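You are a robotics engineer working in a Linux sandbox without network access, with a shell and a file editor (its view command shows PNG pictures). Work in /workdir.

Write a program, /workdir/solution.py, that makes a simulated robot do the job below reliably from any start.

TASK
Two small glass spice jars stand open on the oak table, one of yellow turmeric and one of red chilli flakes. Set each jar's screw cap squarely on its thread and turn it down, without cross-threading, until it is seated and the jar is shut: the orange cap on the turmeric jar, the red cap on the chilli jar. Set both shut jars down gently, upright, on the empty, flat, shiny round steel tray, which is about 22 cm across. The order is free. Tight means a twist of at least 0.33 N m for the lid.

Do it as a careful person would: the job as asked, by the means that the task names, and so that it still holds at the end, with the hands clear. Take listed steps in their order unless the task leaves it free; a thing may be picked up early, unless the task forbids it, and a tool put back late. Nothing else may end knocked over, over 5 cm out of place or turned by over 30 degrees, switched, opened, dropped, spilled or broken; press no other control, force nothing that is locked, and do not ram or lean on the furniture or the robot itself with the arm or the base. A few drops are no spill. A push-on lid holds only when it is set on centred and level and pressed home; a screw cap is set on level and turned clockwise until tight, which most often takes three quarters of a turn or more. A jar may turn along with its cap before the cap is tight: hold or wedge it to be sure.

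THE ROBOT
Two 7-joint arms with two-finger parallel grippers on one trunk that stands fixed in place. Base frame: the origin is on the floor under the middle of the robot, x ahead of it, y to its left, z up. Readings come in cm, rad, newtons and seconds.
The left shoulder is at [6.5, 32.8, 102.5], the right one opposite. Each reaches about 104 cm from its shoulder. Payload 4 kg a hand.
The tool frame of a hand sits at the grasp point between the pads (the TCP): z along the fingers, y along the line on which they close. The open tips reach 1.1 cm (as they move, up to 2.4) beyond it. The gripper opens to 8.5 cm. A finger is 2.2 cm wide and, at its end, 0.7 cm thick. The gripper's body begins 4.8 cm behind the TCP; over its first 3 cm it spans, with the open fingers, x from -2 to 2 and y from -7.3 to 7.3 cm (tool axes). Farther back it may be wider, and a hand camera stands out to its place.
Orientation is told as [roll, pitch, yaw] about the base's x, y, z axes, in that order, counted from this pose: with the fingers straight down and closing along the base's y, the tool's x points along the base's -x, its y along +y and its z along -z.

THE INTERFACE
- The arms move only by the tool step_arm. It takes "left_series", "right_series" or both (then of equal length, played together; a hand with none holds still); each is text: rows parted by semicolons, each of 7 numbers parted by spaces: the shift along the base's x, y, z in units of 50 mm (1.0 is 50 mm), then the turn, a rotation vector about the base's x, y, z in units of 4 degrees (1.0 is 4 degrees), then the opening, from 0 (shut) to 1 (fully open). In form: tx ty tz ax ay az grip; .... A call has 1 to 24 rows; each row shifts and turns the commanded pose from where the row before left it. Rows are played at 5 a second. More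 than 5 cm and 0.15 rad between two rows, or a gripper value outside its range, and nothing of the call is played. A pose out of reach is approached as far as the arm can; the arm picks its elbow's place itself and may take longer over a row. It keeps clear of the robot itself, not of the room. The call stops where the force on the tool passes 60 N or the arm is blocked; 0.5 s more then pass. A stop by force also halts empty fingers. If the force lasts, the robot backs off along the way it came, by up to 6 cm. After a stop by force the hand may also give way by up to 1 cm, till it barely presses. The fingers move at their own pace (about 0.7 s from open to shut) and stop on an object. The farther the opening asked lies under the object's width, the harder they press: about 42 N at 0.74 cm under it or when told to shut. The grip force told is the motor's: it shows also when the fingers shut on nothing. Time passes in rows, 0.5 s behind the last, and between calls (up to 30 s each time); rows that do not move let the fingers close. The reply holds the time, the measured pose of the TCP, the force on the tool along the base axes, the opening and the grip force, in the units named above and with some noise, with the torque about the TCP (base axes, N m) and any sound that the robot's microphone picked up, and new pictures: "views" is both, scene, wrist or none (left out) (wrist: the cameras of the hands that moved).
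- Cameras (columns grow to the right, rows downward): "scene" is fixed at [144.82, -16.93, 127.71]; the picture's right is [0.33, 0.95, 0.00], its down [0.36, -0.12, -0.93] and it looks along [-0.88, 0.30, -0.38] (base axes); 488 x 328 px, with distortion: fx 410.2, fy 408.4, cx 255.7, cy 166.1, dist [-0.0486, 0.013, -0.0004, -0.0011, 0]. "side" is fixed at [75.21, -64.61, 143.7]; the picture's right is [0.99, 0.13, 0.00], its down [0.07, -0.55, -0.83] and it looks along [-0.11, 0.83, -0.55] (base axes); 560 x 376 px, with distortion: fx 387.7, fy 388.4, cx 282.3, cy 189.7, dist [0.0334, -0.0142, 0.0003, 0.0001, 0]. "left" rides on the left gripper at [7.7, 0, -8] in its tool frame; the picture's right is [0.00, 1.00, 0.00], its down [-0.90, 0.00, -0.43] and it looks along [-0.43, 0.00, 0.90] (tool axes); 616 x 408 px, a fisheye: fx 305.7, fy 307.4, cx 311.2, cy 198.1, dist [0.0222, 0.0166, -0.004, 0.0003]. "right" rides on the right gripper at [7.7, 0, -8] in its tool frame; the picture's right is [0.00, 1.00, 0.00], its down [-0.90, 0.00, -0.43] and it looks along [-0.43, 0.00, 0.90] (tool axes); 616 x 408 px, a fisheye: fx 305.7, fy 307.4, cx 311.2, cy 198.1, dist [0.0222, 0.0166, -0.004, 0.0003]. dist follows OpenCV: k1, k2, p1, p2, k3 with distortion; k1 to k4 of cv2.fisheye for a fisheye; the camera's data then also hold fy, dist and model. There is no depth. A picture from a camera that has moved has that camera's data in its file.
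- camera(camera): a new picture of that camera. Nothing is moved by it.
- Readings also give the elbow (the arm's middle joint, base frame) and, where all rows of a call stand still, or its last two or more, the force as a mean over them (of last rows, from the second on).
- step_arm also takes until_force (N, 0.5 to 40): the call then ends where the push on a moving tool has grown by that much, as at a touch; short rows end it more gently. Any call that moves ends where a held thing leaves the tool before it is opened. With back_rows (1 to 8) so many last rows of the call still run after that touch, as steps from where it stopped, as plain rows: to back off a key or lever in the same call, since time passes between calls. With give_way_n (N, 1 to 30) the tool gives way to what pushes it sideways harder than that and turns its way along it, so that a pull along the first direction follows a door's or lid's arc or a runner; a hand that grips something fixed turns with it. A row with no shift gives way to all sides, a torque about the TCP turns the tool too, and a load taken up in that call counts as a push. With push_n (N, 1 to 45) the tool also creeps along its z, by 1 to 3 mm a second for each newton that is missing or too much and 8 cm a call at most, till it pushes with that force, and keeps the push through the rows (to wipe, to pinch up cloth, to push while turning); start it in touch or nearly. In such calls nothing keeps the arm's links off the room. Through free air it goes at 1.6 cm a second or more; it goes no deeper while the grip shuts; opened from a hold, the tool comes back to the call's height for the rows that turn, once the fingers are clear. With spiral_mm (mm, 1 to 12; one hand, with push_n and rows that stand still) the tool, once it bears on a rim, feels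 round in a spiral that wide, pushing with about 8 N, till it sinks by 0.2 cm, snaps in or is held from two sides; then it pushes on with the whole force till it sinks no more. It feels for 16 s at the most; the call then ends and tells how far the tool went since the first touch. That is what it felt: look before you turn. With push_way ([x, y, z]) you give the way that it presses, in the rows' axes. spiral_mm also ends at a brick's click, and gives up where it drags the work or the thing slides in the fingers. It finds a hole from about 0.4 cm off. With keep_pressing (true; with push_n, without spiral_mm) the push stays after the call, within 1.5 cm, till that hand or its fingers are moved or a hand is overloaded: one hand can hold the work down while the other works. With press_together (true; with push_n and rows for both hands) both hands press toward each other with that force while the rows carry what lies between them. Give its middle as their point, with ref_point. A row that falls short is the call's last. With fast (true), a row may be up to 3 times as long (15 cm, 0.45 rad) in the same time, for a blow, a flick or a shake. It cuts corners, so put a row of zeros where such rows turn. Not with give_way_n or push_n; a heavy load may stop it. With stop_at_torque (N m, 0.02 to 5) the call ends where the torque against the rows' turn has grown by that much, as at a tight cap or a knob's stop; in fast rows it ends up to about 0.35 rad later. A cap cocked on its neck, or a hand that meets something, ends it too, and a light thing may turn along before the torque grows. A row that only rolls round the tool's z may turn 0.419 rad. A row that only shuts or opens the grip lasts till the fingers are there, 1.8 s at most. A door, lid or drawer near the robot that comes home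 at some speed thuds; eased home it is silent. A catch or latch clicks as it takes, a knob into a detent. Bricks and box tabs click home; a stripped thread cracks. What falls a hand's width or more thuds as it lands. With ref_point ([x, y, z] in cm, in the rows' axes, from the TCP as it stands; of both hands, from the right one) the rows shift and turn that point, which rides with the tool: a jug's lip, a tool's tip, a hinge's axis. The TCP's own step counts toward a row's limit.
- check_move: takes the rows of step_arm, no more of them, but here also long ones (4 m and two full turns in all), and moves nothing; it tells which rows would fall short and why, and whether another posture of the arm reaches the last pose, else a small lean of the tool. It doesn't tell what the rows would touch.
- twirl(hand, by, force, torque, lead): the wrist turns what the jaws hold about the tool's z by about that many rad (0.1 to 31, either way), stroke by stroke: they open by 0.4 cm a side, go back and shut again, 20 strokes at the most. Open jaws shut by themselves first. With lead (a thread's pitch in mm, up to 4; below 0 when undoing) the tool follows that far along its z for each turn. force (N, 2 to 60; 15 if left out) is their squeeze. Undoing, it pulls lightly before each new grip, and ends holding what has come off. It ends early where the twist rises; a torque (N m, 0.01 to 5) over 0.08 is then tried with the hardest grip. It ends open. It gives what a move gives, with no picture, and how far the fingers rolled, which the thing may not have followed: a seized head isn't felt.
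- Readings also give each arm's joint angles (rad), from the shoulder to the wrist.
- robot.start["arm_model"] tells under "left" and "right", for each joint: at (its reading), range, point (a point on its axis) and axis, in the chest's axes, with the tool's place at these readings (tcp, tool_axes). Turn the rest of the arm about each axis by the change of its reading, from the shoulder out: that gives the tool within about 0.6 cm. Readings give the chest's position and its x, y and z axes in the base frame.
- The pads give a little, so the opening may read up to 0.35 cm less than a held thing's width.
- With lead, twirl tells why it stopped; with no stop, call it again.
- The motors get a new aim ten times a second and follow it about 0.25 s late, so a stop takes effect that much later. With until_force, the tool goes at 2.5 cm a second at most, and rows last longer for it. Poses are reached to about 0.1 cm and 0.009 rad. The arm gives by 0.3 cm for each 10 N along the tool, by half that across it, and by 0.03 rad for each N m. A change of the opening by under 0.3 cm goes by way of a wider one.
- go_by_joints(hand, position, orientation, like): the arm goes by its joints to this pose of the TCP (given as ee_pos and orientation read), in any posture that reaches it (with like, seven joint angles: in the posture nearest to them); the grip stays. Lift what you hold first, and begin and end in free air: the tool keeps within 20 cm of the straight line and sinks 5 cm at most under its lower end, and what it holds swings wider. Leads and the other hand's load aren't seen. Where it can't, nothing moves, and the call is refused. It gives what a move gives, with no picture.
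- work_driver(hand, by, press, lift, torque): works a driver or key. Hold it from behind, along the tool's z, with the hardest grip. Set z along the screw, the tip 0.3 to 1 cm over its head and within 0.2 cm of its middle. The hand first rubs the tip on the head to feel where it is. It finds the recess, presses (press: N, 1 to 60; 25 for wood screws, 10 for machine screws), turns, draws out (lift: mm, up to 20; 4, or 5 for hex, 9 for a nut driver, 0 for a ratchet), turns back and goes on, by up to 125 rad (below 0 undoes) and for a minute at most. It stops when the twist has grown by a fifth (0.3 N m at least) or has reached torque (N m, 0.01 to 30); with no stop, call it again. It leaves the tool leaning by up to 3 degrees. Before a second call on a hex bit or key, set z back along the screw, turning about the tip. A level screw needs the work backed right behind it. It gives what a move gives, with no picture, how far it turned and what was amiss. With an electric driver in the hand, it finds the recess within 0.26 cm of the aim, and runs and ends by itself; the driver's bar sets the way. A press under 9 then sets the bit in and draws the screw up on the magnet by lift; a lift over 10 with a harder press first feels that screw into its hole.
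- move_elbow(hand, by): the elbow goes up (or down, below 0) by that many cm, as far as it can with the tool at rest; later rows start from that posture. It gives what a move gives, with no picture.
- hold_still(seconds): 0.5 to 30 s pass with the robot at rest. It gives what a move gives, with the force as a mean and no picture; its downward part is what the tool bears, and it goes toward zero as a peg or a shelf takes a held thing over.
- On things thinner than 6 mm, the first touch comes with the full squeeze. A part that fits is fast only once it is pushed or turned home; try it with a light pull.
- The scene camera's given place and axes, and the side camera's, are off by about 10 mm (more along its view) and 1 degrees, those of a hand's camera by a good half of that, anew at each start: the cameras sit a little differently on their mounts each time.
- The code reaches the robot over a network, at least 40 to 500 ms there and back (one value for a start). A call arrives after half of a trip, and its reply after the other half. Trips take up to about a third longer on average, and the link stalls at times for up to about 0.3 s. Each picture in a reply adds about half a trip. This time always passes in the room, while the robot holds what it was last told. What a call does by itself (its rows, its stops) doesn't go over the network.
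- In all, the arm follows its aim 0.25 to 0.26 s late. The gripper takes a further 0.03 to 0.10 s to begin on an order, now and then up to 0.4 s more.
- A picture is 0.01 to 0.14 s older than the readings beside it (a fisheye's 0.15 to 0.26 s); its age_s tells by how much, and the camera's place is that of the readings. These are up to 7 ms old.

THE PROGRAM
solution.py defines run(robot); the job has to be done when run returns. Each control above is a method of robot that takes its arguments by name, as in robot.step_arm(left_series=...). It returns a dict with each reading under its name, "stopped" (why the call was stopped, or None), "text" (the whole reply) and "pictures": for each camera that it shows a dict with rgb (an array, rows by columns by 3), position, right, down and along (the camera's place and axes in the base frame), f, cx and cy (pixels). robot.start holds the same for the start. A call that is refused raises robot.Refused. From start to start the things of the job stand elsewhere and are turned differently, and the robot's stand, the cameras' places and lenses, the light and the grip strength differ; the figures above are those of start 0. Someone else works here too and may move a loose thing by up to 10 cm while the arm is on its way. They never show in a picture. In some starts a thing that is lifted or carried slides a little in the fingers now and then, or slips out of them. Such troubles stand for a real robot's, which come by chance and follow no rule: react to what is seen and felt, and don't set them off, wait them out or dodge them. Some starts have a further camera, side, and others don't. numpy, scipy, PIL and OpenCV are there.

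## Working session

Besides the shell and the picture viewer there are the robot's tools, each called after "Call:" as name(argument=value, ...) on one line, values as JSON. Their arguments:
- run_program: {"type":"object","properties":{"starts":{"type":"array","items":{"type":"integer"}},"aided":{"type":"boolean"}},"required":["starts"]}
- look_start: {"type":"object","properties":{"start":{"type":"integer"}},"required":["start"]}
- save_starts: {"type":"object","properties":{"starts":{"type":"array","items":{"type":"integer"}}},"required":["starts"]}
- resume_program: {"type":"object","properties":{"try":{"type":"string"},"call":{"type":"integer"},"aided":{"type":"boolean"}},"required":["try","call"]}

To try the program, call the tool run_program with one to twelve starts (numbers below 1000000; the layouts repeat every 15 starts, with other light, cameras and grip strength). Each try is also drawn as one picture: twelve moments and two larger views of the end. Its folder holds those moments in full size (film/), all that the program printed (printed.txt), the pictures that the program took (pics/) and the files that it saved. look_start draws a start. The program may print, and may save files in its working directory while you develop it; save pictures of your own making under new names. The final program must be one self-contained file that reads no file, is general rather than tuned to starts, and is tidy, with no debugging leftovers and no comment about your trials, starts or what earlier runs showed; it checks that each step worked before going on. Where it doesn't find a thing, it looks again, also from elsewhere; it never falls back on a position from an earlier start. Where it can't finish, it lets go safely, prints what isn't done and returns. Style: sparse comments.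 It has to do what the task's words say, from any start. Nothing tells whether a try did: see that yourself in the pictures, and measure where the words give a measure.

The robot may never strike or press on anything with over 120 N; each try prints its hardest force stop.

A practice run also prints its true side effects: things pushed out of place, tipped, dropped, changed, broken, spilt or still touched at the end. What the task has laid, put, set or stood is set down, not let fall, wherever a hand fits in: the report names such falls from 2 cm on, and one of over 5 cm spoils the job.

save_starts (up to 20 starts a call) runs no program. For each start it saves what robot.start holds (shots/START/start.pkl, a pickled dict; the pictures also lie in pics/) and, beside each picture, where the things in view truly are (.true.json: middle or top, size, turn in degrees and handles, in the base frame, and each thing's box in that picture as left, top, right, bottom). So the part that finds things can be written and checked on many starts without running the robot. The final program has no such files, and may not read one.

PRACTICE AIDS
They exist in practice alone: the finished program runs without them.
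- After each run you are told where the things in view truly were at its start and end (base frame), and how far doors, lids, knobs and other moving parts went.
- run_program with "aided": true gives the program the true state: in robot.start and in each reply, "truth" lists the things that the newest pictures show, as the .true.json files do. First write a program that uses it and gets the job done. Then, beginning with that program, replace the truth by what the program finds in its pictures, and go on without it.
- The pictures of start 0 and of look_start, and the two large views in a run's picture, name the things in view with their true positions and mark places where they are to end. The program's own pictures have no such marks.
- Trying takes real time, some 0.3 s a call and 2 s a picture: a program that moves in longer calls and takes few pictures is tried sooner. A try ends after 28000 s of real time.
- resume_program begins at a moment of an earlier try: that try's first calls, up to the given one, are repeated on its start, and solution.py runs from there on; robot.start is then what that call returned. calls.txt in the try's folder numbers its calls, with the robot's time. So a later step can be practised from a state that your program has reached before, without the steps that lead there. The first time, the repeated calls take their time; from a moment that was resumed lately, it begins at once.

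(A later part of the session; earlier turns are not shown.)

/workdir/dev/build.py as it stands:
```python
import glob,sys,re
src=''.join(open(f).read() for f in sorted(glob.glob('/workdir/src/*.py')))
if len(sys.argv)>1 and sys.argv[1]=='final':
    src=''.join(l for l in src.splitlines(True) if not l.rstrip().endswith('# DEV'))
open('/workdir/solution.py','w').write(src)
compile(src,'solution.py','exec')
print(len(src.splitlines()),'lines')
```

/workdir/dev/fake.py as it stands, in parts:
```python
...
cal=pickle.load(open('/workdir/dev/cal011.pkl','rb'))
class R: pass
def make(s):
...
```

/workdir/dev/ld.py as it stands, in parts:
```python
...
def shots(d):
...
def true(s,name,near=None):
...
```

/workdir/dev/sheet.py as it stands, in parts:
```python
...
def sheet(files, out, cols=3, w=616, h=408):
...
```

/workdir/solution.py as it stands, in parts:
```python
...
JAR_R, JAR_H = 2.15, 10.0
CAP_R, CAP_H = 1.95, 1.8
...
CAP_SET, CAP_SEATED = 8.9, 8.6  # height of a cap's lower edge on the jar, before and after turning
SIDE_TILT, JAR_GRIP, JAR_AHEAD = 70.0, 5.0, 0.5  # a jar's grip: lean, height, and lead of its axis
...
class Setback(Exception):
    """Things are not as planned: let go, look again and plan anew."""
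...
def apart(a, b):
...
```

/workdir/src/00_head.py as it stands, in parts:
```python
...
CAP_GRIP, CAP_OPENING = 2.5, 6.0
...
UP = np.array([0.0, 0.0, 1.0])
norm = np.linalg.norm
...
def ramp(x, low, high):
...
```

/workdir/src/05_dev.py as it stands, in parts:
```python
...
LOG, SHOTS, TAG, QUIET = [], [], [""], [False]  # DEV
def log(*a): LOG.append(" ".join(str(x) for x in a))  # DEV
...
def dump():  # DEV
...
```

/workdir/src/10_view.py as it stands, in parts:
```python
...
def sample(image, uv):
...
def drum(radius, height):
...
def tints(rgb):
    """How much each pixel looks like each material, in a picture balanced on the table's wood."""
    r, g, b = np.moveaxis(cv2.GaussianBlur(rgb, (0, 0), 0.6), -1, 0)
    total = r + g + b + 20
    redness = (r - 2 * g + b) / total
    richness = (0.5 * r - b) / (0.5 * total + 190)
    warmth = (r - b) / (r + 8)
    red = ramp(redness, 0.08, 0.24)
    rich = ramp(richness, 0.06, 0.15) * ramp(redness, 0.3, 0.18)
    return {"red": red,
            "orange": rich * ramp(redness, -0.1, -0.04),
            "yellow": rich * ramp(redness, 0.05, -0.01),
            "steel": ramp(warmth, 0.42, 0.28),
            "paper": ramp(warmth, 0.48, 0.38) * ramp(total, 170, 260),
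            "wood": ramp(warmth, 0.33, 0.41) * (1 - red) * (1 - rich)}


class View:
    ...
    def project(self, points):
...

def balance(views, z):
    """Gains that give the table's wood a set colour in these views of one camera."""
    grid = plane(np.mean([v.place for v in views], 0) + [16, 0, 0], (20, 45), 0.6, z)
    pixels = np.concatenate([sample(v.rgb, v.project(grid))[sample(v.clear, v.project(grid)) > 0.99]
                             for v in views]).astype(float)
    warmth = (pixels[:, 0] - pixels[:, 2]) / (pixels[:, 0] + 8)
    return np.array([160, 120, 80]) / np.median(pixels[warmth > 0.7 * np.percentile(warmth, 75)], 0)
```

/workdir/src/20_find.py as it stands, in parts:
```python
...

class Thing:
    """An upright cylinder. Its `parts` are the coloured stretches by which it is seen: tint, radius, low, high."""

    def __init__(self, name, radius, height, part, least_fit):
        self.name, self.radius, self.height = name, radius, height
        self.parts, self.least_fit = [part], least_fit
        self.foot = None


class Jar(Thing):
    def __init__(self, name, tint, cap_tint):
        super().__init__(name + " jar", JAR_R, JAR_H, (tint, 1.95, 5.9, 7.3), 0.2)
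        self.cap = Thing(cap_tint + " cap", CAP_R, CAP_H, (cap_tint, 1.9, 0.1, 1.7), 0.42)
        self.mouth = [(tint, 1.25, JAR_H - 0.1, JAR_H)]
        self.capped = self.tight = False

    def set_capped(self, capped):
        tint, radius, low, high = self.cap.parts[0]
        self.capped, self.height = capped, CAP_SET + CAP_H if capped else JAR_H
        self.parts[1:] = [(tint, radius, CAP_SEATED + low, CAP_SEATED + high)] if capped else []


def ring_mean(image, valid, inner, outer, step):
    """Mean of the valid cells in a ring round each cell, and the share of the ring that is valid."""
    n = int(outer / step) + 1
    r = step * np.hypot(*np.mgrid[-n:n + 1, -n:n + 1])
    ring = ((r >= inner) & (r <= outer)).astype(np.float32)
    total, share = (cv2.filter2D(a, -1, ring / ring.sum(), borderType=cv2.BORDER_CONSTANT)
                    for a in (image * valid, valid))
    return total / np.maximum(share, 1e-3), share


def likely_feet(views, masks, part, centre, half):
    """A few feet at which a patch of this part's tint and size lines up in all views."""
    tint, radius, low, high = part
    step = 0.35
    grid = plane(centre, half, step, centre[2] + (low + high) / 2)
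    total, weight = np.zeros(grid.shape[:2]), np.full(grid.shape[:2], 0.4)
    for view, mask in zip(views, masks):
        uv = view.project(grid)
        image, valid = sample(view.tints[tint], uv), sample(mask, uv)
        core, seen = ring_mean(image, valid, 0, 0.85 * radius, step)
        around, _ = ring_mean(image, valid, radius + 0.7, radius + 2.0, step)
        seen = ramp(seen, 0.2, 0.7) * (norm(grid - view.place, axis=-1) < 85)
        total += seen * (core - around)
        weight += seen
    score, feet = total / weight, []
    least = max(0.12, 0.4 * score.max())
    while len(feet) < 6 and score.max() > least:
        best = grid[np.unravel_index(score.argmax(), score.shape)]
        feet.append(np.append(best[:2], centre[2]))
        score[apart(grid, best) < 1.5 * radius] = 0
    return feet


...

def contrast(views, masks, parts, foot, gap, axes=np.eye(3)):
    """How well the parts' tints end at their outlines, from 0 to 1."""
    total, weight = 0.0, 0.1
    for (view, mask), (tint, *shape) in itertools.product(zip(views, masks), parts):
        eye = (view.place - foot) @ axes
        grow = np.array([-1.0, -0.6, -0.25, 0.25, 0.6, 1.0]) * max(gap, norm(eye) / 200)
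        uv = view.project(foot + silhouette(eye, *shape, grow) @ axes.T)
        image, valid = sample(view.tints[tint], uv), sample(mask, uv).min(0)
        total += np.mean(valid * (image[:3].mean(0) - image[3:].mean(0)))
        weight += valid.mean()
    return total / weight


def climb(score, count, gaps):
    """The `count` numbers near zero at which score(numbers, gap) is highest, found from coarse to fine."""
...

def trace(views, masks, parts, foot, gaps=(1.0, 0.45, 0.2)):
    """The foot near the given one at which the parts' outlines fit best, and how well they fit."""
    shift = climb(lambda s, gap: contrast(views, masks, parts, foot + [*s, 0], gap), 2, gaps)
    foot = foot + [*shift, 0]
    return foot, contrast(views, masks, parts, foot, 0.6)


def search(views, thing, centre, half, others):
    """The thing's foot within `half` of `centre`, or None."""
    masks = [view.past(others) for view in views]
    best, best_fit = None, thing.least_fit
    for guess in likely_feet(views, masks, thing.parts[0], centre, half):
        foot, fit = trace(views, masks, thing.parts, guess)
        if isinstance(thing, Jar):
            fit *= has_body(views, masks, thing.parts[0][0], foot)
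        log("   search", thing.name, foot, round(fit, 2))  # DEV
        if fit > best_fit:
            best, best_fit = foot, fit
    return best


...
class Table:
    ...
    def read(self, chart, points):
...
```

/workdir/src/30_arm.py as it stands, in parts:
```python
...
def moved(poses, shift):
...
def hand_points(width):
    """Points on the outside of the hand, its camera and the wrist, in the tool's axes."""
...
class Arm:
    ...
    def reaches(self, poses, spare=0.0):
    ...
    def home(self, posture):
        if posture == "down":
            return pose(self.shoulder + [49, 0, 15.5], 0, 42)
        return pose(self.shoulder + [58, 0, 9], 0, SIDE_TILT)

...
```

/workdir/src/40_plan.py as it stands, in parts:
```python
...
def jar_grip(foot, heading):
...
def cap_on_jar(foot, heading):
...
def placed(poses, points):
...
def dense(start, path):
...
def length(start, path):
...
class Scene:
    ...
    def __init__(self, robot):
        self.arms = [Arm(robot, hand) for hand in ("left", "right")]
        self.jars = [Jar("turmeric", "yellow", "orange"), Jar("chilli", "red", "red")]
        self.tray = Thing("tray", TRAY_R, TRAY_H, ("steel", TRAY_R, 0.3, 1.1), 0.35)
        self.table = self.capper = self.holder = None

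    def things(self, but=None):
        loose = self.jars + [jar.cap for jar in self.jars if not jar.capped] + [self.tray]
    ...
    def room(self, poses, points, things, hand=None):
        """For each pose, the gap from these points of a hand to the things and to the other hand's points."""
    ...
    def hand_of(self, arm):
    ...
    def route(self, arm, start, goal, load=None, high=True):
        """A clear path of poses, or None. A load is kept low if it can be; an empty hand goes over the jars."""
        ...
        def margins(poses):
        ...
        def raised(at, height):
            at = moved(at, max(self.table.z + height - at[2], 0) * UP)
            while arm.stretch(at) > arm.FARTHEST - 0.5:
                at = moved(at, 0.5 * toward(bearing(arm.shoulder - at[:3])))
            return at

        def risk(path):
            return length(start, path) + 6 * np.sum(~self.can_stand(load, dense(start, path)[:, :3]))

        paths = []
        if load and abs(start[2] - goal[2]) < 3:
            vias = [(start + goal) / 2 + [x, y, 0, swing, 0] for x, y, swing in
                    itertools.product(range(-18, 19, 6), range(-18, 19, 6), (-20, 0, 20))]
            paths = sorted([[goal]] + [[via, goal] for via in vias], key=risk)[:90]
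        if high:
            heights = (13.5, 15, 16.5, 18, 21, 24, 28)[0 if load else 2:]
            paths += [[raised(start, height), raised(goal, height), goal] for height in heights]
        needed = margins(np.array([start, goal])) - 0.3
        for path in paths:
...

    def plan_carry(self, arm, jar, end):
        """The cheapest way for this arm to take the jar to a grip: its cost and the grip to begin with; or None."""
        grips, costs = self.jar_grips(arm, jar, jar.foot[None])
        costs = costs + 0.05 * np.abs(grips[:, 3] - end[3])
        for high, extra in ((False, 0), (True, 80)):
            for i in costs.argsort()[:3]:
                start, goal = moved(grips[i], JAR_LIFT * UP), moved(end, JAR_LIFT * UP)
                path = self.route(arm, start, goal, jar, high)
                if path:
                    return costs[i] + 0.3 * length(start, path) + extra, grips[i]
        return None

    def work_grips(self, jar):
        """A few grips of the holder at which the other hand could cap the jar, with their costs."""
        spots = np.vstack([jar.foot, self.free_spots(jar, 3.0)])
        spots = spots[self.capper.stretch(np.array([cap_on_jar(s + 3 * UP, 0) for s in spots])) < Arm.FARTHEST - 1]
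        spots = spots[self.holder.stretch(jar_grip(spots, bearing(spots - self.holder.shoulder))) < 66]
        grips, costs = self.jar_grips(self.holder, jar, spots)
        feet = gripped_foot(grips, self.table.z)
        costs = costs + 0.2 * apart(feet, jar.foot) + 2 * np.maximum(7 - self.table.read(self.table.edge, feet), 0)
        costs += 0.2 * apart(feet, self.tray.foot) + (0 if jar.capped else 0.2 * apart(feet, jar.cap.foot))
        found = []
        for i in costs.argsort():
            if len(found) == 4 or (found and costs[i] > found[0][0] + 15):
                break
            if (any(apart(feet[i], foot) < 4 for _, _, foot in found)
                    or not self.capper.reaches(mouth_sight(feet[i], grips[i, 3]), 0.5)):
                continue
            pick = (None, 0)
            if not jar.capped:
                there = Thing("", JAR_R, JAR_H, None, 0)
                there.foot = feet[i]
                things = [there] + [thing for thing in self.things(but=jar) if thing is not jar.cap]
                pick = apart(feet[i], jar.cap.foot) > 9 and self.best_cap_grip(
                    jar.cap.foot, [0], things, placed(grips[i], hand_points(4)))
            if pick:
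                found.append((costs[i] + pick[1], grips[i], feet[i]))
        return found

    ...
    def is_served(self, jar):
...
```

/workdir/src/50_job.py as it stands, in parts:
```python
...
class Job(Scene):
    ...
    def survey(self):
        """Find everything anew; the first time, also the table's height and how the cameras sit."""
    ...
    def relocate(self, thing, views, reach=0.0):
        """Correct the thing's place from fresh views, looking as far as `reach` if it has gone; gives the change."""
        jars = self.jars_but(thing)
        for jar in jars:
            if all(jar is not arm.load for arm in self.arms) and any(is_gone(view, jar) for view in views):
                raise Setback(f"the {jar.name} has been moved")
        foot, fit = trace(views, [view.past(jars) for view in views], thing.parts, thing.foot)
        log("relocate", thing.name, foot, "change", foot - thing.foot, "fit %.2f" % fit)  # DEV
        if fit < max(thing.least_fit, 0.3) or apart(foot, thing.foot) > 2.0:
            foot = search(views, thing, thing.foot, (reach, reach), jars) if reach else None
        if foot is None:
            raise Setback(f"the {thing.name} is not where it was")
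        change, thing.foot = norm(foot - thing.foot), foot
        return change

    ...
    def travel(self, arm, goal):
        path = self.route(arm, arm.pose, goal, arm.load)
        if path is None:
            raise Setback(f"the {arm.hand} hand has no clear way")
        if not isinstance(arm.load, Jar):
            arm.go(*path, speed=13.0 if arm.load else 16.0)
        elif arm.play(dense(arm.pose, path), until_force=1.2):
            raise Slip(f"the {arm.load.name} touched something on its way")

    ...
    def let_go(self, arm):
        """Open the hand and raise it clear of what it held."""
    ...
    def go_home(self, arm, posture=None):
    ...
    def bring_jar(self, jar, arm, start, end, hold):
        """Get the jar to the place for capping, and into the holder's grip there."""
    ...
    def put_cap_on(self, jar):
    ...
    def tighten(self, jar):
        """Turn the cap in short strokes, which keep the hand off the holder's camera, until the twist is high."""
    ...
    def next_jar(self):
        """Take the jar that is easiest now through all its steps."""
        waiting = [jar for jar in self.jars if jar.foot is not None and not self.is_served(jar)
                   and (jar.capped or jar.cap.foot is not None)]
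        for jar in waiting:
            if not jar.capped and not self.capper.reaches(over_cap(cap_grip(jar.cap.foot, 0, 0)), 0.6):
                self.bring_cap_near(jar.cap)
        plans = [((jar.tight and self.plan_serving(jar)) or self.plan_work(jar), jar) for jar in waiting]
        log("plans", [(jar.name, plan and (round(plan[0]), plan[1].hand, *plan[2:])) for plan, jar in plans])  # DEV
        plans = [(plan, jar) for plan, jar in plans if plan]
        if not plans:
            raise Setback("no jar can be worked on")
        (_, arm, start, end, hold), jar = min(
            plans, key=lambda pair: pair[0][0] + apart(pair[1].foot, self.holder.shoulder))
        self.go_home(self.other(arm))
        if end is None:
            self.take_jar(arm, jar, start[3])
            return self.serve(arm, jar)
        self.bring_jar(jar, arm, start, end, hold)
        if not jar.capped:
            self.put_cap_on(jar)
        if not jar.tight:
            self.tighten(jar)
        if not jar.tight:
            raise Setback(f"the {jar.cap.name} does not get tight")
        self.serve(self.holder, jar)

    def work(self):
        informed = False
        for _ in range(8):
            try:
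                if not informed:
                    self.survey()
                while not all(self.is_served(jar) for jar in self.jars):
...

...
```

View /tmp/a.png

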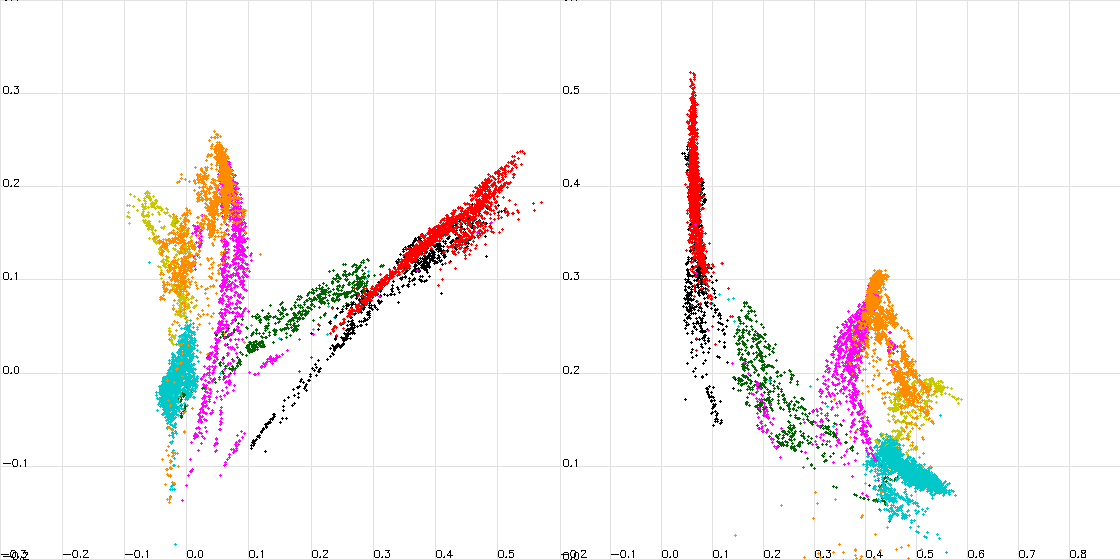

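```bash
cd /workdir && python3 - <<'EOF'
s=open('src/10_view.py').read()
a=s.index("    red = ramp(redness, 0.08, 0.24)"); b=s.index('            "steel"')
s=s[:a]+'''    hue = (g - b) / np.maximum(r - b + 10, 10)
    vivid = ramp((r - g) / (0.5 * total + 190), 0.13, 0.18)  # holds where glare makes a cap pale
    red = np.maximum(ramp(redness, 0.08, 0.24), vivid * ramp(hue, 0.24, 0.17))
    rich = ramp(richness, 0.06, 0.15) * ramp(redness, 0.3, 0.18)
    orange = np.maximum(rich * ramp(redness, -0.1, -0.04), vivid * ramp(hue, 0.24, 0.31))
    return {"red": red,
            "orange": orange,
            "yellow": rich * ramp(redness, 0.05, -0.01),
'''+s[b:]
s=s.replace('''* (1 - red) * (1 - rich)}''','''* (1 - red) * (1 - np.maximum(rich, orange))}''')
s=s.replace("\n\n\n\n\ndef balance","\n\n\ndef balance")
open('src/10_view.py','w').write(s)
EOF
cat > /tmp/t4.py <<'EOF'
exec(open('/workdir/dev/ld.py').read())
for d in ('014_start2','014_start3','014_start7'):
    S=shots(d); n=0
    for i,s in enumerate(S[:60]):
        v=s['view']
        for name,tint,ct in (('turmeric jar','yellow','orange'),('chilli jar','red','red')):
            c=true(s,name)
            if c is None: continue
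            l=true(s,'lid',c+4.5*UP)
            if l is None or abs(norm(l-c)-4.5)>.15 or norm(c-v.place)>50 or c[2]>90.3: continue
            foot=c-5*UP
            if sample(v.clear,v.project(l[None])).min()<.5: continue
            out=[]
            for parts in ([(tint,1.95,5.9,7.3),(ct,1.9,8.7,10.3)],[(ct,1.95,5.9,10.3)],[(ct,1.9,8.7,10.3)]):
                f,fit=trace([v],[v.clear],parts,foot+[.5,.5,0])
                out.append('%5.2f %5.2f fit %.2f'%(*(f-foot)[:2],fit))
            print(d[-2:],i,s['hand'][0],s['tag'][:8],name[:3],'%.0f'%norm(c-v.place),' | '.join(out))
EOF
python3 /tmp/t4.py
```

```text
t2 20 r tighten  chi 10  0.18 -0.06 fit 0.61 |  0.29  0.15 fit 0.81 |  0.27  0.11 fit 0.80
t2 24 r serve ch chi 22 -0.00 -0.15 fit 0.66 | -0.04 -0.16 fit 0.82 | -0.04 -0.15 fit 0.77
t2 40 r tighten  tur 10  0.40  0.09 fit 0.56 |  0.38  0.13 fit 0.74 |  0.30 -0.04 fit 0.81
t2 41 l serve tu tur 39  0.14  0.17 fit 0.50 |  0.12  0.20 fit 0.65 |  0.13  0.18 fit 0.82
t2 43 r serve tu chi 17  0.00 -0.16 fit 0.61 |  0.15 -0.21 fit 0.75 |  0.20 -0.20 fit 0.82
t2 44 r serve tu tur 21 -0.01 -0.23 fit 0.47 | -0.18 -0.21 fit 0.65 | -0.07 -0.21 fit 0.78
t2 44 r serve tu chi 25  0.05 -0.11 fit 0.54 |  0.03 -0.10 fit 0.59 |  0.05 -0.11 fit 0.70
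t2 45 l serve tu tur 49  0.30 -0.19 fit 0.16 | -0.15  2.09 fit 0.13 |  0.30 -0.19 fit 0.30
t2 47 l survey tur 46  0.13  0.10 fit 0.39 |  0.05  0.12 fit 0.48 |  0.15  0.12 fit 0.62
t2 47 l survey chi 50  0.16  0.18 fit 0.55 |  0.15  0.24 fit 0.60 |  0.15  0.19 fit 0.69
t2 50 r survey tur 44  0.15  0.02 fit 0.55 |  0.15 -0.00 fit 0.80 |  0.14  0.00 fit 0.74
t2 50 r survey chi 44  0.16  0.07 fit 0.67 |  0.14  0.04 fit 0.86 |  0.13  0.07 fit 0.67
t2 51 r survey tur 35 -0.01 -0.42 fit 0.50 |  0.10 -0.12 fit 0.87 | -0.02 -0.45 fit 0.80
t2 51 r survey chi 36  0.11 -0.09 fit 0.69 |  0.06 -0.10 fit 0.80 |  0.06 -0.11 fit 0.77
t2 52 r survey tur 28  0.19 -0.00 fit 0.50 |  0.21 -0.01 fit 0.85 |  0.18  0.01 fit 0.76
t2 52 r survey chi 28  0.13  0.03 fit 0.69 |  0.08  0.02 fit 0.82 |  0.10  0.03 fit 0.78
t2 53 r survey tur 34  0.15 -0.19 fit 0.55 |  0.15 -0.17 fit 0.77 |  0.15 -0.17 fit 0.67
t3 18 r tighten  chi 12  0.07 -0.14 fit 0.62 |  0.05 -0.16 fit 0.80 |  0.06 -0.15 fit 0.79
t3 22 r serve ch chi 23 -0.01 -0.16 fit 0.63 | -0.03 -0.15 fit 0.78 | -0.03 -0.16 fit 0.75
t3 34 r tighten  tur 12  0.13 -0.10 fit 0.59 |  0.13 -0.05 fit 0.76 |  0.16 -0.08 fit 0.80
t3 35 l serve tu tur 40  0.04  0.13 fit 0.46 |  0.03  0.12 fit 0.72 |  0.03  0.11 fit 0.80
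t3 37 r serve tu chi 18 -0.02 -0.09 fit 0.56 |  0.12 -0.21 fit 0.69 |  0.04 -0.12 fit 0.78
t3 38 r serve tu tur 23 -0.09 -0.19 fit 0.50 | -0.19 -0.18 fit 0.72 | -0.11 -0.20 fit 0.78
t3 39 l serve tu tur 46 -0.07  0.14 fit 0.19 | -0.20  1.57 fit 0.23 | -0.15  1.90 fit 0.34
t3 41 l survey tur 46 -0.07  0.18 fit 0.30 | -0.14  0.29 fit 0.37 | -0.07  0.23 fit 0.47
t3 44 r survey tur 45  0.03  0.07 fit 0.52 |  0.04  0.05 fit 0.83 |  0.03  0.13 fit 0.67
t3 44 r survey chi 42  0.08  0.01 fit 0.66 |  0.05 -0.03 fit 0.85 |  0.04  0.00 fit 0.68
t3 45 r survey tur 36  0.04 -0.16 fit 0.50 |  0.07 -0.12 fit 0.88 |  0.04 -0.18 fit 0.84
t3 45 r survey chi 37  0.12 -0.08 fit 0.70 |  0.08 -0.06 fit 0.79 |  0.10 -0.07 fit 0.80
t3 46 r survey tur 29  0.07 -0.04 fit 0.50 |  0.05 -0.06 fit 0.89 |  0.14 -0.57 fit 0.75
t3 46 r survey chi 28  0.05 -0.01 fit 0.73 |  0.04  0.00 fit 0.85 |  0.06 -0.01 fit 0.83
t3 47 r survey chi 30  0.04 -0.06 fit 0.63 |  0.07 -0.06 fit 0.84 |  0.17 -1.03 fit 0.71
t3 49 l survey tur 42 -0.01  0.13 fit 0.54 | -0.04  0.21 fit 0.69 | -0.01  0.14 fit 0.74
t3 49 l survey chi 47  0.03  0.02 fit 0.31 | -0.07 -2.30 fit 0.21 |  0.06  0.12 fit 0.29
t3 50 l survey tur 47  0.15  0.15 fit 0.52 |  0.15  0.17 fit 0.64 |  0.17  0.18 fit 0.77
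t3 53 r survey tur 37  0.17 -0.07 fit 0.50 |  0.08 -0.11 fit 0.84 |  0.56  0.01 fit 0.84
t3 53 r survey chi 38  0.16 -0.22 fit 0.65 |  0.11 -0.19 fit 0.70 |  0.30  0.57 fit 0.71
t3 54 r survey tur 40 -0.05 -0.04 fit 0.48 | -0.01 -0.03 fit 0.84 | -0.05 -0.05 fit 0.84
t3 54 r survey chi 41  0.12 -0.01 fit 0.66 |  0.03  0.05 fit 0.73 |  0.05  0.02 fit 0.78
t3 55 r survey chi 42  0.13 -0.02 fit 0.61 |  0.09 -0.03 fit 0.85 |  0.12  0.05 fit 0.54
t3 57 l survey tur 46 -0.03  0.12 fit 0.17 | -0.12  0.20 fit 0.17 | -0.03  0.14 fit 0.22
t7 19 r tighten  tur 12 -0.08 -0.12 fit 0.61 | -0.14 -0.15 fit 0.80 | -0.10 -0.12 fit 0.81
t7 23 r serve tu tur 23 -0.17 -0.09 fit 0.47 | -0.21 -0.07 fit 0.68 | -0.18 -0.11 fit 0.74
t7 29 r survey tur 42 -0.17 -0.09 fit 0.45 | -0.21 -0.08 fit 0.69 | -0.21 -0.12 fit 0.77
t7 30 r survey tur 43 -0.11 -0.02 fit 0.48 | -0.13  0.00 fit 0.65 | -0.12 -0.02 fit 0.79
t7 32 r survey tur 29 -0.20  0.08 fit 0.46 | -0.21  0.08 fit 0.77 | -0.19  0.03 fit 0.85
t7 43 r survey tur 42 -0.15 -0.08 fit 0.46 | -0.20 -0.06 fit 0.69 | -0.20 -0.09 fit 0.77
t7 44 r survey tur 43 -0.12 -0.01 fit 0.47 | -0.13  0.01 fit 0.66 | -0.12 -0.02 fit 0.76
t7 46 r survey tur 28 -0.22  0.05 fit 0.46 | -0.25  0.07 fit 0.75 | -0.21  0.02 fit 0.85
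t7 57 r survey tur 42 -0.13 -0.10 fit 0.45 | -0.21 -0.09 fit 0.67 | -0.19 -0.13 fit 0.78
t7 58 r survey tur 43 -0.10 -0.01 fit 0.47 | -0.13  0.01 fit 0.66 | -0.10 -0.02 fit 0.74
```

```bash
cd /workdir && ls shots/0/pics shots/7/pics | head -30; python3 - <<'EOF'
import sys,glob; sys.path.insert(0,'dev')
from sheet import sheet
sheet([glob.glob(f'shots/{s}/pics/*scene.png')[0] for s in (0,7,13,14)],'/tmp/a.png',2,488,328)
EOF
```

```text
shots/0/pics:
000_left.json
000_left.png
000_left.true.json
000_right.json
000_right.png
000_right.true.json
000_scene.json
000_scene.png
000_scene.true.json
000_side.json
000_side.png
000_side.true.json

shots/7/pics:
000_left.json
000_left.png
000_left.true.json
000_right.json
000_right.png
000_right.true.json
000_scene.json
000_scene.png
000_scene.true.json
000_side.json
000_side.png
000_side.true.json
```

View /tmp/a.png

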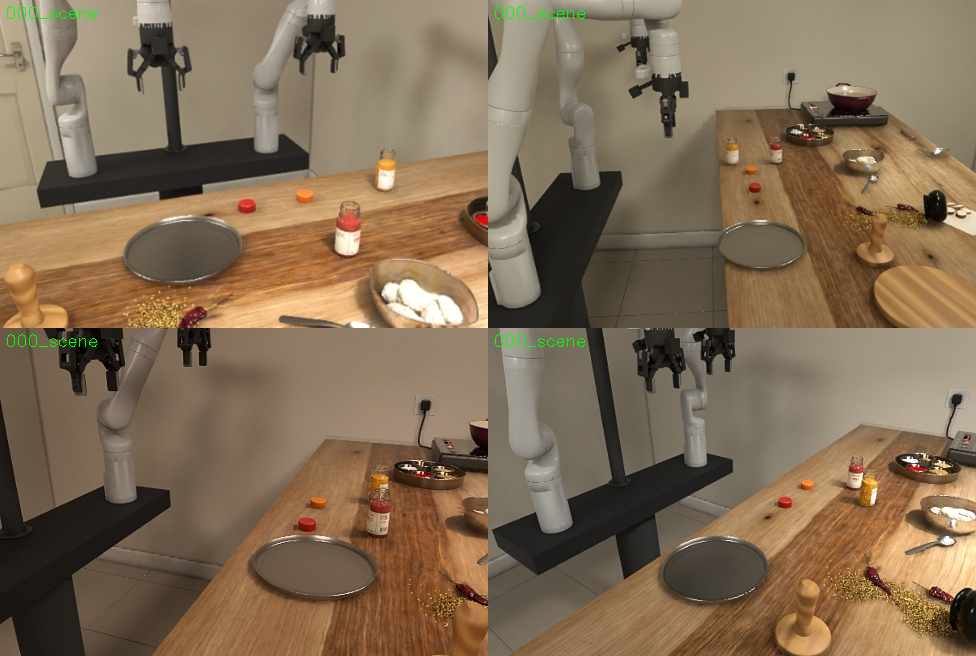

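```bash
cd /workdir && python3 - <<'EOF'
def sub(f,*pairs):
    s=open(f).read()
    for a,b in pairs:
        assert s.count(a)==1,(f,a,s.count(a))
        s=s.replace(a,b)
    open(f,'w').write(s)
open('dev/sub.py','w').write('''def sub(f,*pairs):
    f='/workdir/src/'+f
    s=open(f).read()
    for a,b in pairs:
        assert s.count(a)==1,(f,a,s.count(a))
        s=s.replace(a,b)
    open(f,'w').write(s)
def span(f,a,b,new):
    f='/workdir/src/'+f
    s=open(f).read()
    assert s.count(a)==1,(f,a,s.count(a))
    i=s.index(a); j=s.index(b,i+1) if b else len(s)
    open(f,'w').write(s[:i]+new+s[j:])
''')
exec(open('dev/sub.py').read())
span('20_find.py','class Thing:','def ring_mean','''class Thing:
    """An upright cylinder. Its `mark` is the coloured stretch by which it is seen: tint, radius, low, high."""

    def __init__(self, name, radius, height, mark, least_fit):
        self.name, self.radius, self.height = name, radius, height
        self.mark, self.least_fit = mark, least_fit
        self.foot = None


class Jar(Thing):
    def __init__(self, name, spice, cap_tint):
        super().__init__(name + " jar", JAR_R, JAR_H, None, 0.2)
        self.cap = Thing(cap_tint + " cap", CAP_R, CAP_H, (cap_tint, 1.9, 0.1, 1.7), 0.42)
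        self.spice, self.mouth = spice, (spice, 1.25, JAR_H - 0.1, JAR_H)
        self.set_capped(False)

    def set_capped(self, capped):
        self.capped, self.tight = capped, False
        self.height = CAP_SET + CAP_H if capped else JAR_H
        self.mark = (self.cap.mark[0], 1.95, 5.9, CAP_SEATED + 1.7) if capped else (self.spice, 1.95, 5.9, 7.3)


''')
sub('20_find.py',
('def likely_feet(views, masks, part, centre, half):','def likely_feet(views, masks, mark, centre, half):'),
("a patch of this part's tint","a patch of the mark's tint"),
('tint, radius, low, high = part','tint, radius, low, high = mark'),
('''def contrast(views, masks, parts, foot, gap, axes=np.eye(3)):
    """How well the parts' tints end at their outlines, from 0 to 1."""
    total, weight = 0.0, 0.1
    for (view, mask), (tint, *shape) in itertools.product(zip(views, masks), parts):''',
'''def contrast(views, masks, mark, foot, gap, axes=np.eye(3)):
    """How well the mark's tint ends at its outline, from 0 to 1."""
    tint, *shape = mark
    total, weight = 0.0, 0.1
    for view, mask in zip(views, masks):'''),
('''def trace(views, masks, parts, foot, gaps=(1.0, 0.45, 0.2)):
    """The foot near the given one at which the parts' outlines fit best, and how well they fit."""
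    shift = climb(lambda s, gap: contrast(views, masks, parts, foot + [*s, 0], gap), 2, gaps)
    foot = foot + [*shift, 0]
    return foot, contrast(views, masks, parts, foot, 0.6)''',
'''def trace(views, masks, mark, foot, gaps=(1.0, 0.45, 0.2)):
    """The foot near the given one at which the mark's outline fits best, and how well it fits."""
    shift = climb(lambda s, gap: contrast(views, masks, mark, foot + [*s, 0], gap), 2, gaps)
    foot = foot + [*shift, 0]
    return foot, contrast(views, masks, mark, foot, 0.6)'''),
('likely_feet(views, masks, thing.parts[0], centre, half)','likely_feet(views, masks, thing.mark, centre, half)'),
('trace(views, masks, thing.parts, guess)','trace(views, masks, thing.mark, guess)'),
('thing.parts[0][0], foot','thing.spice, foot'))
sub('30_arm.py',('[49, 0, 15.5], 0, 42','[49, 8 * self.side, 15.5], 0, 42'),('[58, 0, 9], 0, SIDE_TILT','[58, 8 * self.side, 9], 0, SIDE_TILT'))
span('40_plan.py','        paths = []\n','    def plan_carry','''        def clear(first, path):
            poses = dense(first, path)
            return arm.reaches(poses, -0.5).all() and (margins(poses) >= needed).all()

        def paths():
            if load and abs(start[2] - goal[2]) < 3:
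                vias = [(start + goal) / 2 + [x, y, 0, swing, 0] for x, y, swing in
                        itertools.product(range(-18, 19, 6), range(-18, 19, 6), (-20, 0, 20))]
                yield from sorted([[goal]] + [[via, goal] for via in vias], key=risk)[:90]
            if high:
                heights = (13.5, 15, 16.5, 18, 21, 24, 28)[0 if load else 2:]
                yield from ([raised(start, height), raised(goal, height), goal] for height in heights)
                steps = list(itertools.product((-5, 0, 5), (-5, 0, 5), [0], (-35, 0, 35), [0]))
                fans = [[via for via in (raised(at + step, height) for step in steps for height in heights[::2])
                         if clear(at, [via])] for at in (start, goal)]
                detours = [[up, down, goal] for up, down in itertools.product(*fans)]
                yield from sorted(detours, key=lambda path: length(start, path))[::len(detours) // 400 + 1]

        needed = margins(np.array([start, goal])) - 0.3
        return next((path for path in paths() if clear(start, path)), None)

''')
sub('40_plan.py',
("        self.table = self.capper = self.holder = None\n","        self.table = self.capper = self.holder = None\n        self.bad_spots = []\n"),
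("        found = []\n        for i in costs.argsort():","        costs += sum(15 * (apart(feet, spot) < 5) for spot in self.bad_spots)\n        found = []\n        for i in costs.argsort():"))
sub('50_job.py',('thing.parts, thing.foot','thing.mark, thing.foot'),
('''        if path is None:
            raise Setback(f"the {arm.hand} hand has no clear way")''','''        if path is None:
            snap(self, arm, goal)  # DEV
            raise Setback(f"the {arm.hand} hand has no clear way")'''),
('''        self.bring_jar(jar, arm, start, end, hold)
        if not jar.capped:
            self.put_cap_on(jar)
        if not jar.tight:
            self.tighten(jar)
        if not jar.tight:
            raise Setback(f"the {jar.cap.name} does not get tight")
''','''        self.bring_jar(jar, arm, start, end, hold)
        self.bad_spots.append(jar.foot)
        if not jar.capped:
            self.put_cap_on(jar)
        if not jar.tight:
            self.tighten(jar)
        if not jar.tight:
            raise Setback(f"the {jar.cap.name} does not get tight")
        self.bad_spots.pop()
'''))
span('50_job.py','    def work(self):',None,'''    def clear_hands(self, home):
        arms = sorted(self.arms, key=lambda arm: arm is self.holder)
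        for arm in arms:
            self.let_go(arm)
        for arm in arms if home else ():
            self.go_home(arm)

    def left_to_do(self):
        return [jar for jar in self.jars if not self.is_served(jar)]

    def work(self):
        """Work and look in turn, until a look shows both jars on the tray or nothing helps any more."""
        informed, last, repeats = False, None, 0
        for _ in range(16):
            try:
                if self.table:
                    self.clear_hands(home=not informed)
                if not informed:
                    self.survey()
                    if not self.left_to_do():
                        return
                informed = False
                while self.left_to_do():
                    self.next_jar()
            except (Setback, self.refused) as why:
                print("Trying again:", why)
                log("SETBACK", why)  # DEV
                informed = isinstance(why, Slip)
                repeats, last = repeats + 1 if str(why) == last and not informed else 0, str(why)
                if repeats == 3:
                    break
        self.clear_hands(home=True)


def run(robot):
    job = Job(robot)
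    with dumping():  # DEV
        job.work()  # DEV
    job.work()  # FINAL
    for jar in job.left_to_do():
        print(f"Not done: the {jar.name} is not", "on the tray" if jar.tight else "shut and on the tray")
''')
sub('40_plan.py',("        self.arms = [Arm(robot, hand) for hand in","        self.refused = robot.Refused\n        self.arms = [Arm(robot, hand) for hand in"))
open('src/05_dev.py','a').write('''import contextlib  # DEV
@contextlib.contextmanager  # DEV
def dumping():  # DEV
    try: yield  # DEV
    finally: dump()  # DEV
def snap(job, arm, goal):  # DEV
    state = dict(things={t.name: t.foot for t in job.things()}, capped=[j.capped for j in job.jars], table=job.table.__dict__, arms=[(a.pose, a.width, a.load and a.load.name) for a in job.arms], hand=arm.hand, goal=goal)  # DEV
    pickle.dump(state, open("snap%d.pkl" % len(LOG), "wb"))  # DEV
''')
open('dev/build.py','w').write('''import glob,sys,re
src=''.join(open(f).read() for f in sorted(glob.glob('/workdir/src/*.py')))
final=len(sys.argv)>1 and sys.argv[1]=='final'
src=''.join(l for l in src.splitlines(True) if not l.rstrip().endswith('# DEV' if final else '# FINAL')).replace('  # FINAL','')
open('/workdir/solution.py','w').write(src)
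compile(src,'solution.py','exec')
print(len(src.splitlines()),'lines')
''')
EOF
sed -i 's/class R: pass/class R: Refused=RuntimeError/' dev/fake.py; python3 dev/build.py; cat > /tmp/t1.py <<'EOF'
_n=__name__; __name__='x'
exec(open('/workdir/dev/fake.py').read())
job=make(13)
z=job.table.z
T,C=job.jars
C.foot=np.array([70.6,32,z]); C.cap.foot=np.array([68.5,7.8,z])
L,Rr=job.arms
Rr.pose=jar_grip(C.foot,45.5); Rr.width=4.25
L.pose=np.array([68.98,11.69,89.49,-21.92,0]); L.width=3.89
t0=time.time(); print(job.route(L,L.pose,moved(cap_on_jar(C.foot,45.5),2*UP),C.cap),time.time()-t0)
EOF
python3 /tmp/t1.py; python3 dev/fake.py 0 1 4 5 6 8 9 10 11 12 14 | cut -c1-220
```

```text
1247 lines
None 4.183380365371704
0 [('turmeric jar', array([69.03, 40.45])), ('chilli jar', array([89.69, 18.42])), ('orange cap', array([67.85, 20.02])), ('red cap', array([67.84,  6.01])), ('tray', array([79.03, -9.74]))] 4.5
    turmeric jar (np.float64(21.4), 'right', array([68.71, 40.06, 90.08, 49.65, 70.  ]), array([63.69, 37.61, 90.08, 51.05, 70.  ]), array([63.69, 37.61, 90.08, 51.05, 70.  ])) True 0.6
    chilli jar (np.float64(33.3), 'right', array([89.26, 18.16, 90.08, 31.88, 70.  ]), array([67.65, 27.65, 90.08, 44.87, 70.  ]), array([67.65, 27.65, 90.08, 44.87, 70.  ])) True 0.2
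1 [('turmeric jar', array([72.77, 30.61])), ('chilli jar', array([94.39,  1.02])), ('orange cap', array([68.19, 15.06])), ('red cap', array([68.16,  1.  ])), ('tray', array([ 72.08, -17.58]))] 4.1
    turmeric jar (np.float64(28.6), 'right', array([72.41, 30.27, 90.11, 43.93, 70.  ]), array([67.66, 31.64, 90.11, 46.68, 70.  ]), array([67.66, 31.64, 90.11, 46.68, 70.  ])) True 0.6
    chilli jar None False 0.3Traceback (most recent call last):
  File "/workdir/dev/fake.py", line 23, in <module>
    t0=time.time(); job=make(s); print(s,[(t.name,t.foot[:2]) for t in job.things()],'%.1f'%(time.time()-t0))
                        ~~~~^^^
  File "/workdir/dev/fake.py", line 9, in make
    S=pickle.load(open(d+'/shots.pkl','rb')); mounts,z=cal[d]
                  ~~~~^^^^^^^^^^^^^^^^^^^^^
FileNotFoundError: [Errno 2] No such file or directory: 'runs/011_start4/shots.pkl'
```

```bash
cd /workdir && ls runs | grep 011 | tr '\n' ' '; cat >> /tmp/t1.py <<'EOF'
points = np.vstack([hand_points(4), drum(CAP_R, CAP_H) + (CAP_GRIP - CAP_H) * UP]); hand=job.hand_of(Rr)
goal=moved(cap_on_jar(C.foot,45.5),2*UP)
for p in dense(L.pose,[moved(L.pose,9*UP),goal]):
    P=placed(p,points); d,j=cKDTree(hand).query(P); i=d.argmin()
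    print(p,'%.1f'%d[i],points[i],hand_points(4)[j[i]], job.room(p,points,job.things(but=C.cap)))
EOF
python3 /tmp/t1.py
```

```text
011_start0 011_start1 011_start10 011_start11 011_start13 011_start14 011_start2 011_start3 011_start5 011_start6 011_start7 011_start8 None 4.011554479598999
[ 68.98  11.69  91.29 -21.92   0.  ] 3.1 [-5.5  -1.7  -9.53] [  4.3    4.3  -18.81] 5.0
[ 68.98  11.69  93.09 -21.92   0.  ] 3.2 [-5.5 -1.7 -8.3] [  4.3    4.3  -18.81] 5.0
[ 68.98  11.69  94.89 -21.92   0.  ] 3.9 [-5.5 -1.7 -8.3] [  6.95   4.6  -16.5 ] 5.0
[ 68.98  11.69  96.69 -21.92   0.  ] 4.2 [-2.   -6.5  -5.87] [  8.1   4.6 -13.8] 5.0
[ 68.98  11.69  98.49 -21.92   0.  ] 4.3 [-2.  -6.5 -4.8] [  8.1   4.6 -13.8] 5.0
[ 69.1   13.14  98.48 -17.1    0.  ] 3.1 [-2.  -6.5 -4.8] [  8.1   4.6 -13.8] 5.0
[ 69.21  14.59  98.47 -12.29   0.  ] 2.3 [-1.9  -5.2  -3.96] [  8.1   4.6 -13.8] 5.0
[69.33 16.04 98.47 -7.47  0.  ] 1.8 [-1.9  -5.2  -3.96] [  8.1   4.6 -13.8] 5.0
[69.44 17.49 98.46 -2.66  0.  ] 1.4 [-1.9  -3.07 -3.96] [  8.1   4.6 -13.8] 5.0
[69.56 18.94 98.45  2.16  0.  ] 0.9 [-2.  -6.5 -4.8] [  9.8    1.6  -10.23] 5.0
[69.67 20.39 98.44  6.97  0.  ] 0.7 [-2.  -6.5 -4.8] [  9.8    0.8  -10.23] 5.0
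[69.79 21.84 98.43 11.79  0.  ] 0.3 [-0.63 -5.2  -1.46] [ 7.6  1.6 -8.1] 4.51402033588726
[69.91 23.3  98.42 16.61  0.  ] 0.2 [-1.9  -5.2  -3.96] [ 9.8   0.   -9.17] 3.063991203065178
[70.02 24.75 98.42 21.42  0.  ] 0.2 [-1.9  -4.13 -1.46] [ 7.6  0.  -8.1] 3.0130273985925626
[70.14 26.2  98.41 26.24  0.  ] 0.3 [-1.9  -3.07 -2.71] [ 8.7  0.  -8.1] 2.331850490302614
[70.25 27.65 98.4  31.05  0.  ] 0.6 [-1.9  -3.07 -3.96] [ 9.8 -0.8 -8.1] 2.311387867726964
[70.37 29.1  98.39 35.87  0.  ] 1.1 [-1.9  -2.   -3.96] [ 9.8 -0.8 -8.1] 2.290925245151314
[70.48 30.55 98.38 40.68  0.  ] 2.0 [-1.9  -2.   -3.96] [ 9.8 -1.6 -8.1] 2.270462622575664
[70.6  32.   98.38 45.5   0.  ] 2.9 [-1.9   2.   -3.96] [ 9.8  1.6 -8.1] 2.250000000000014
```

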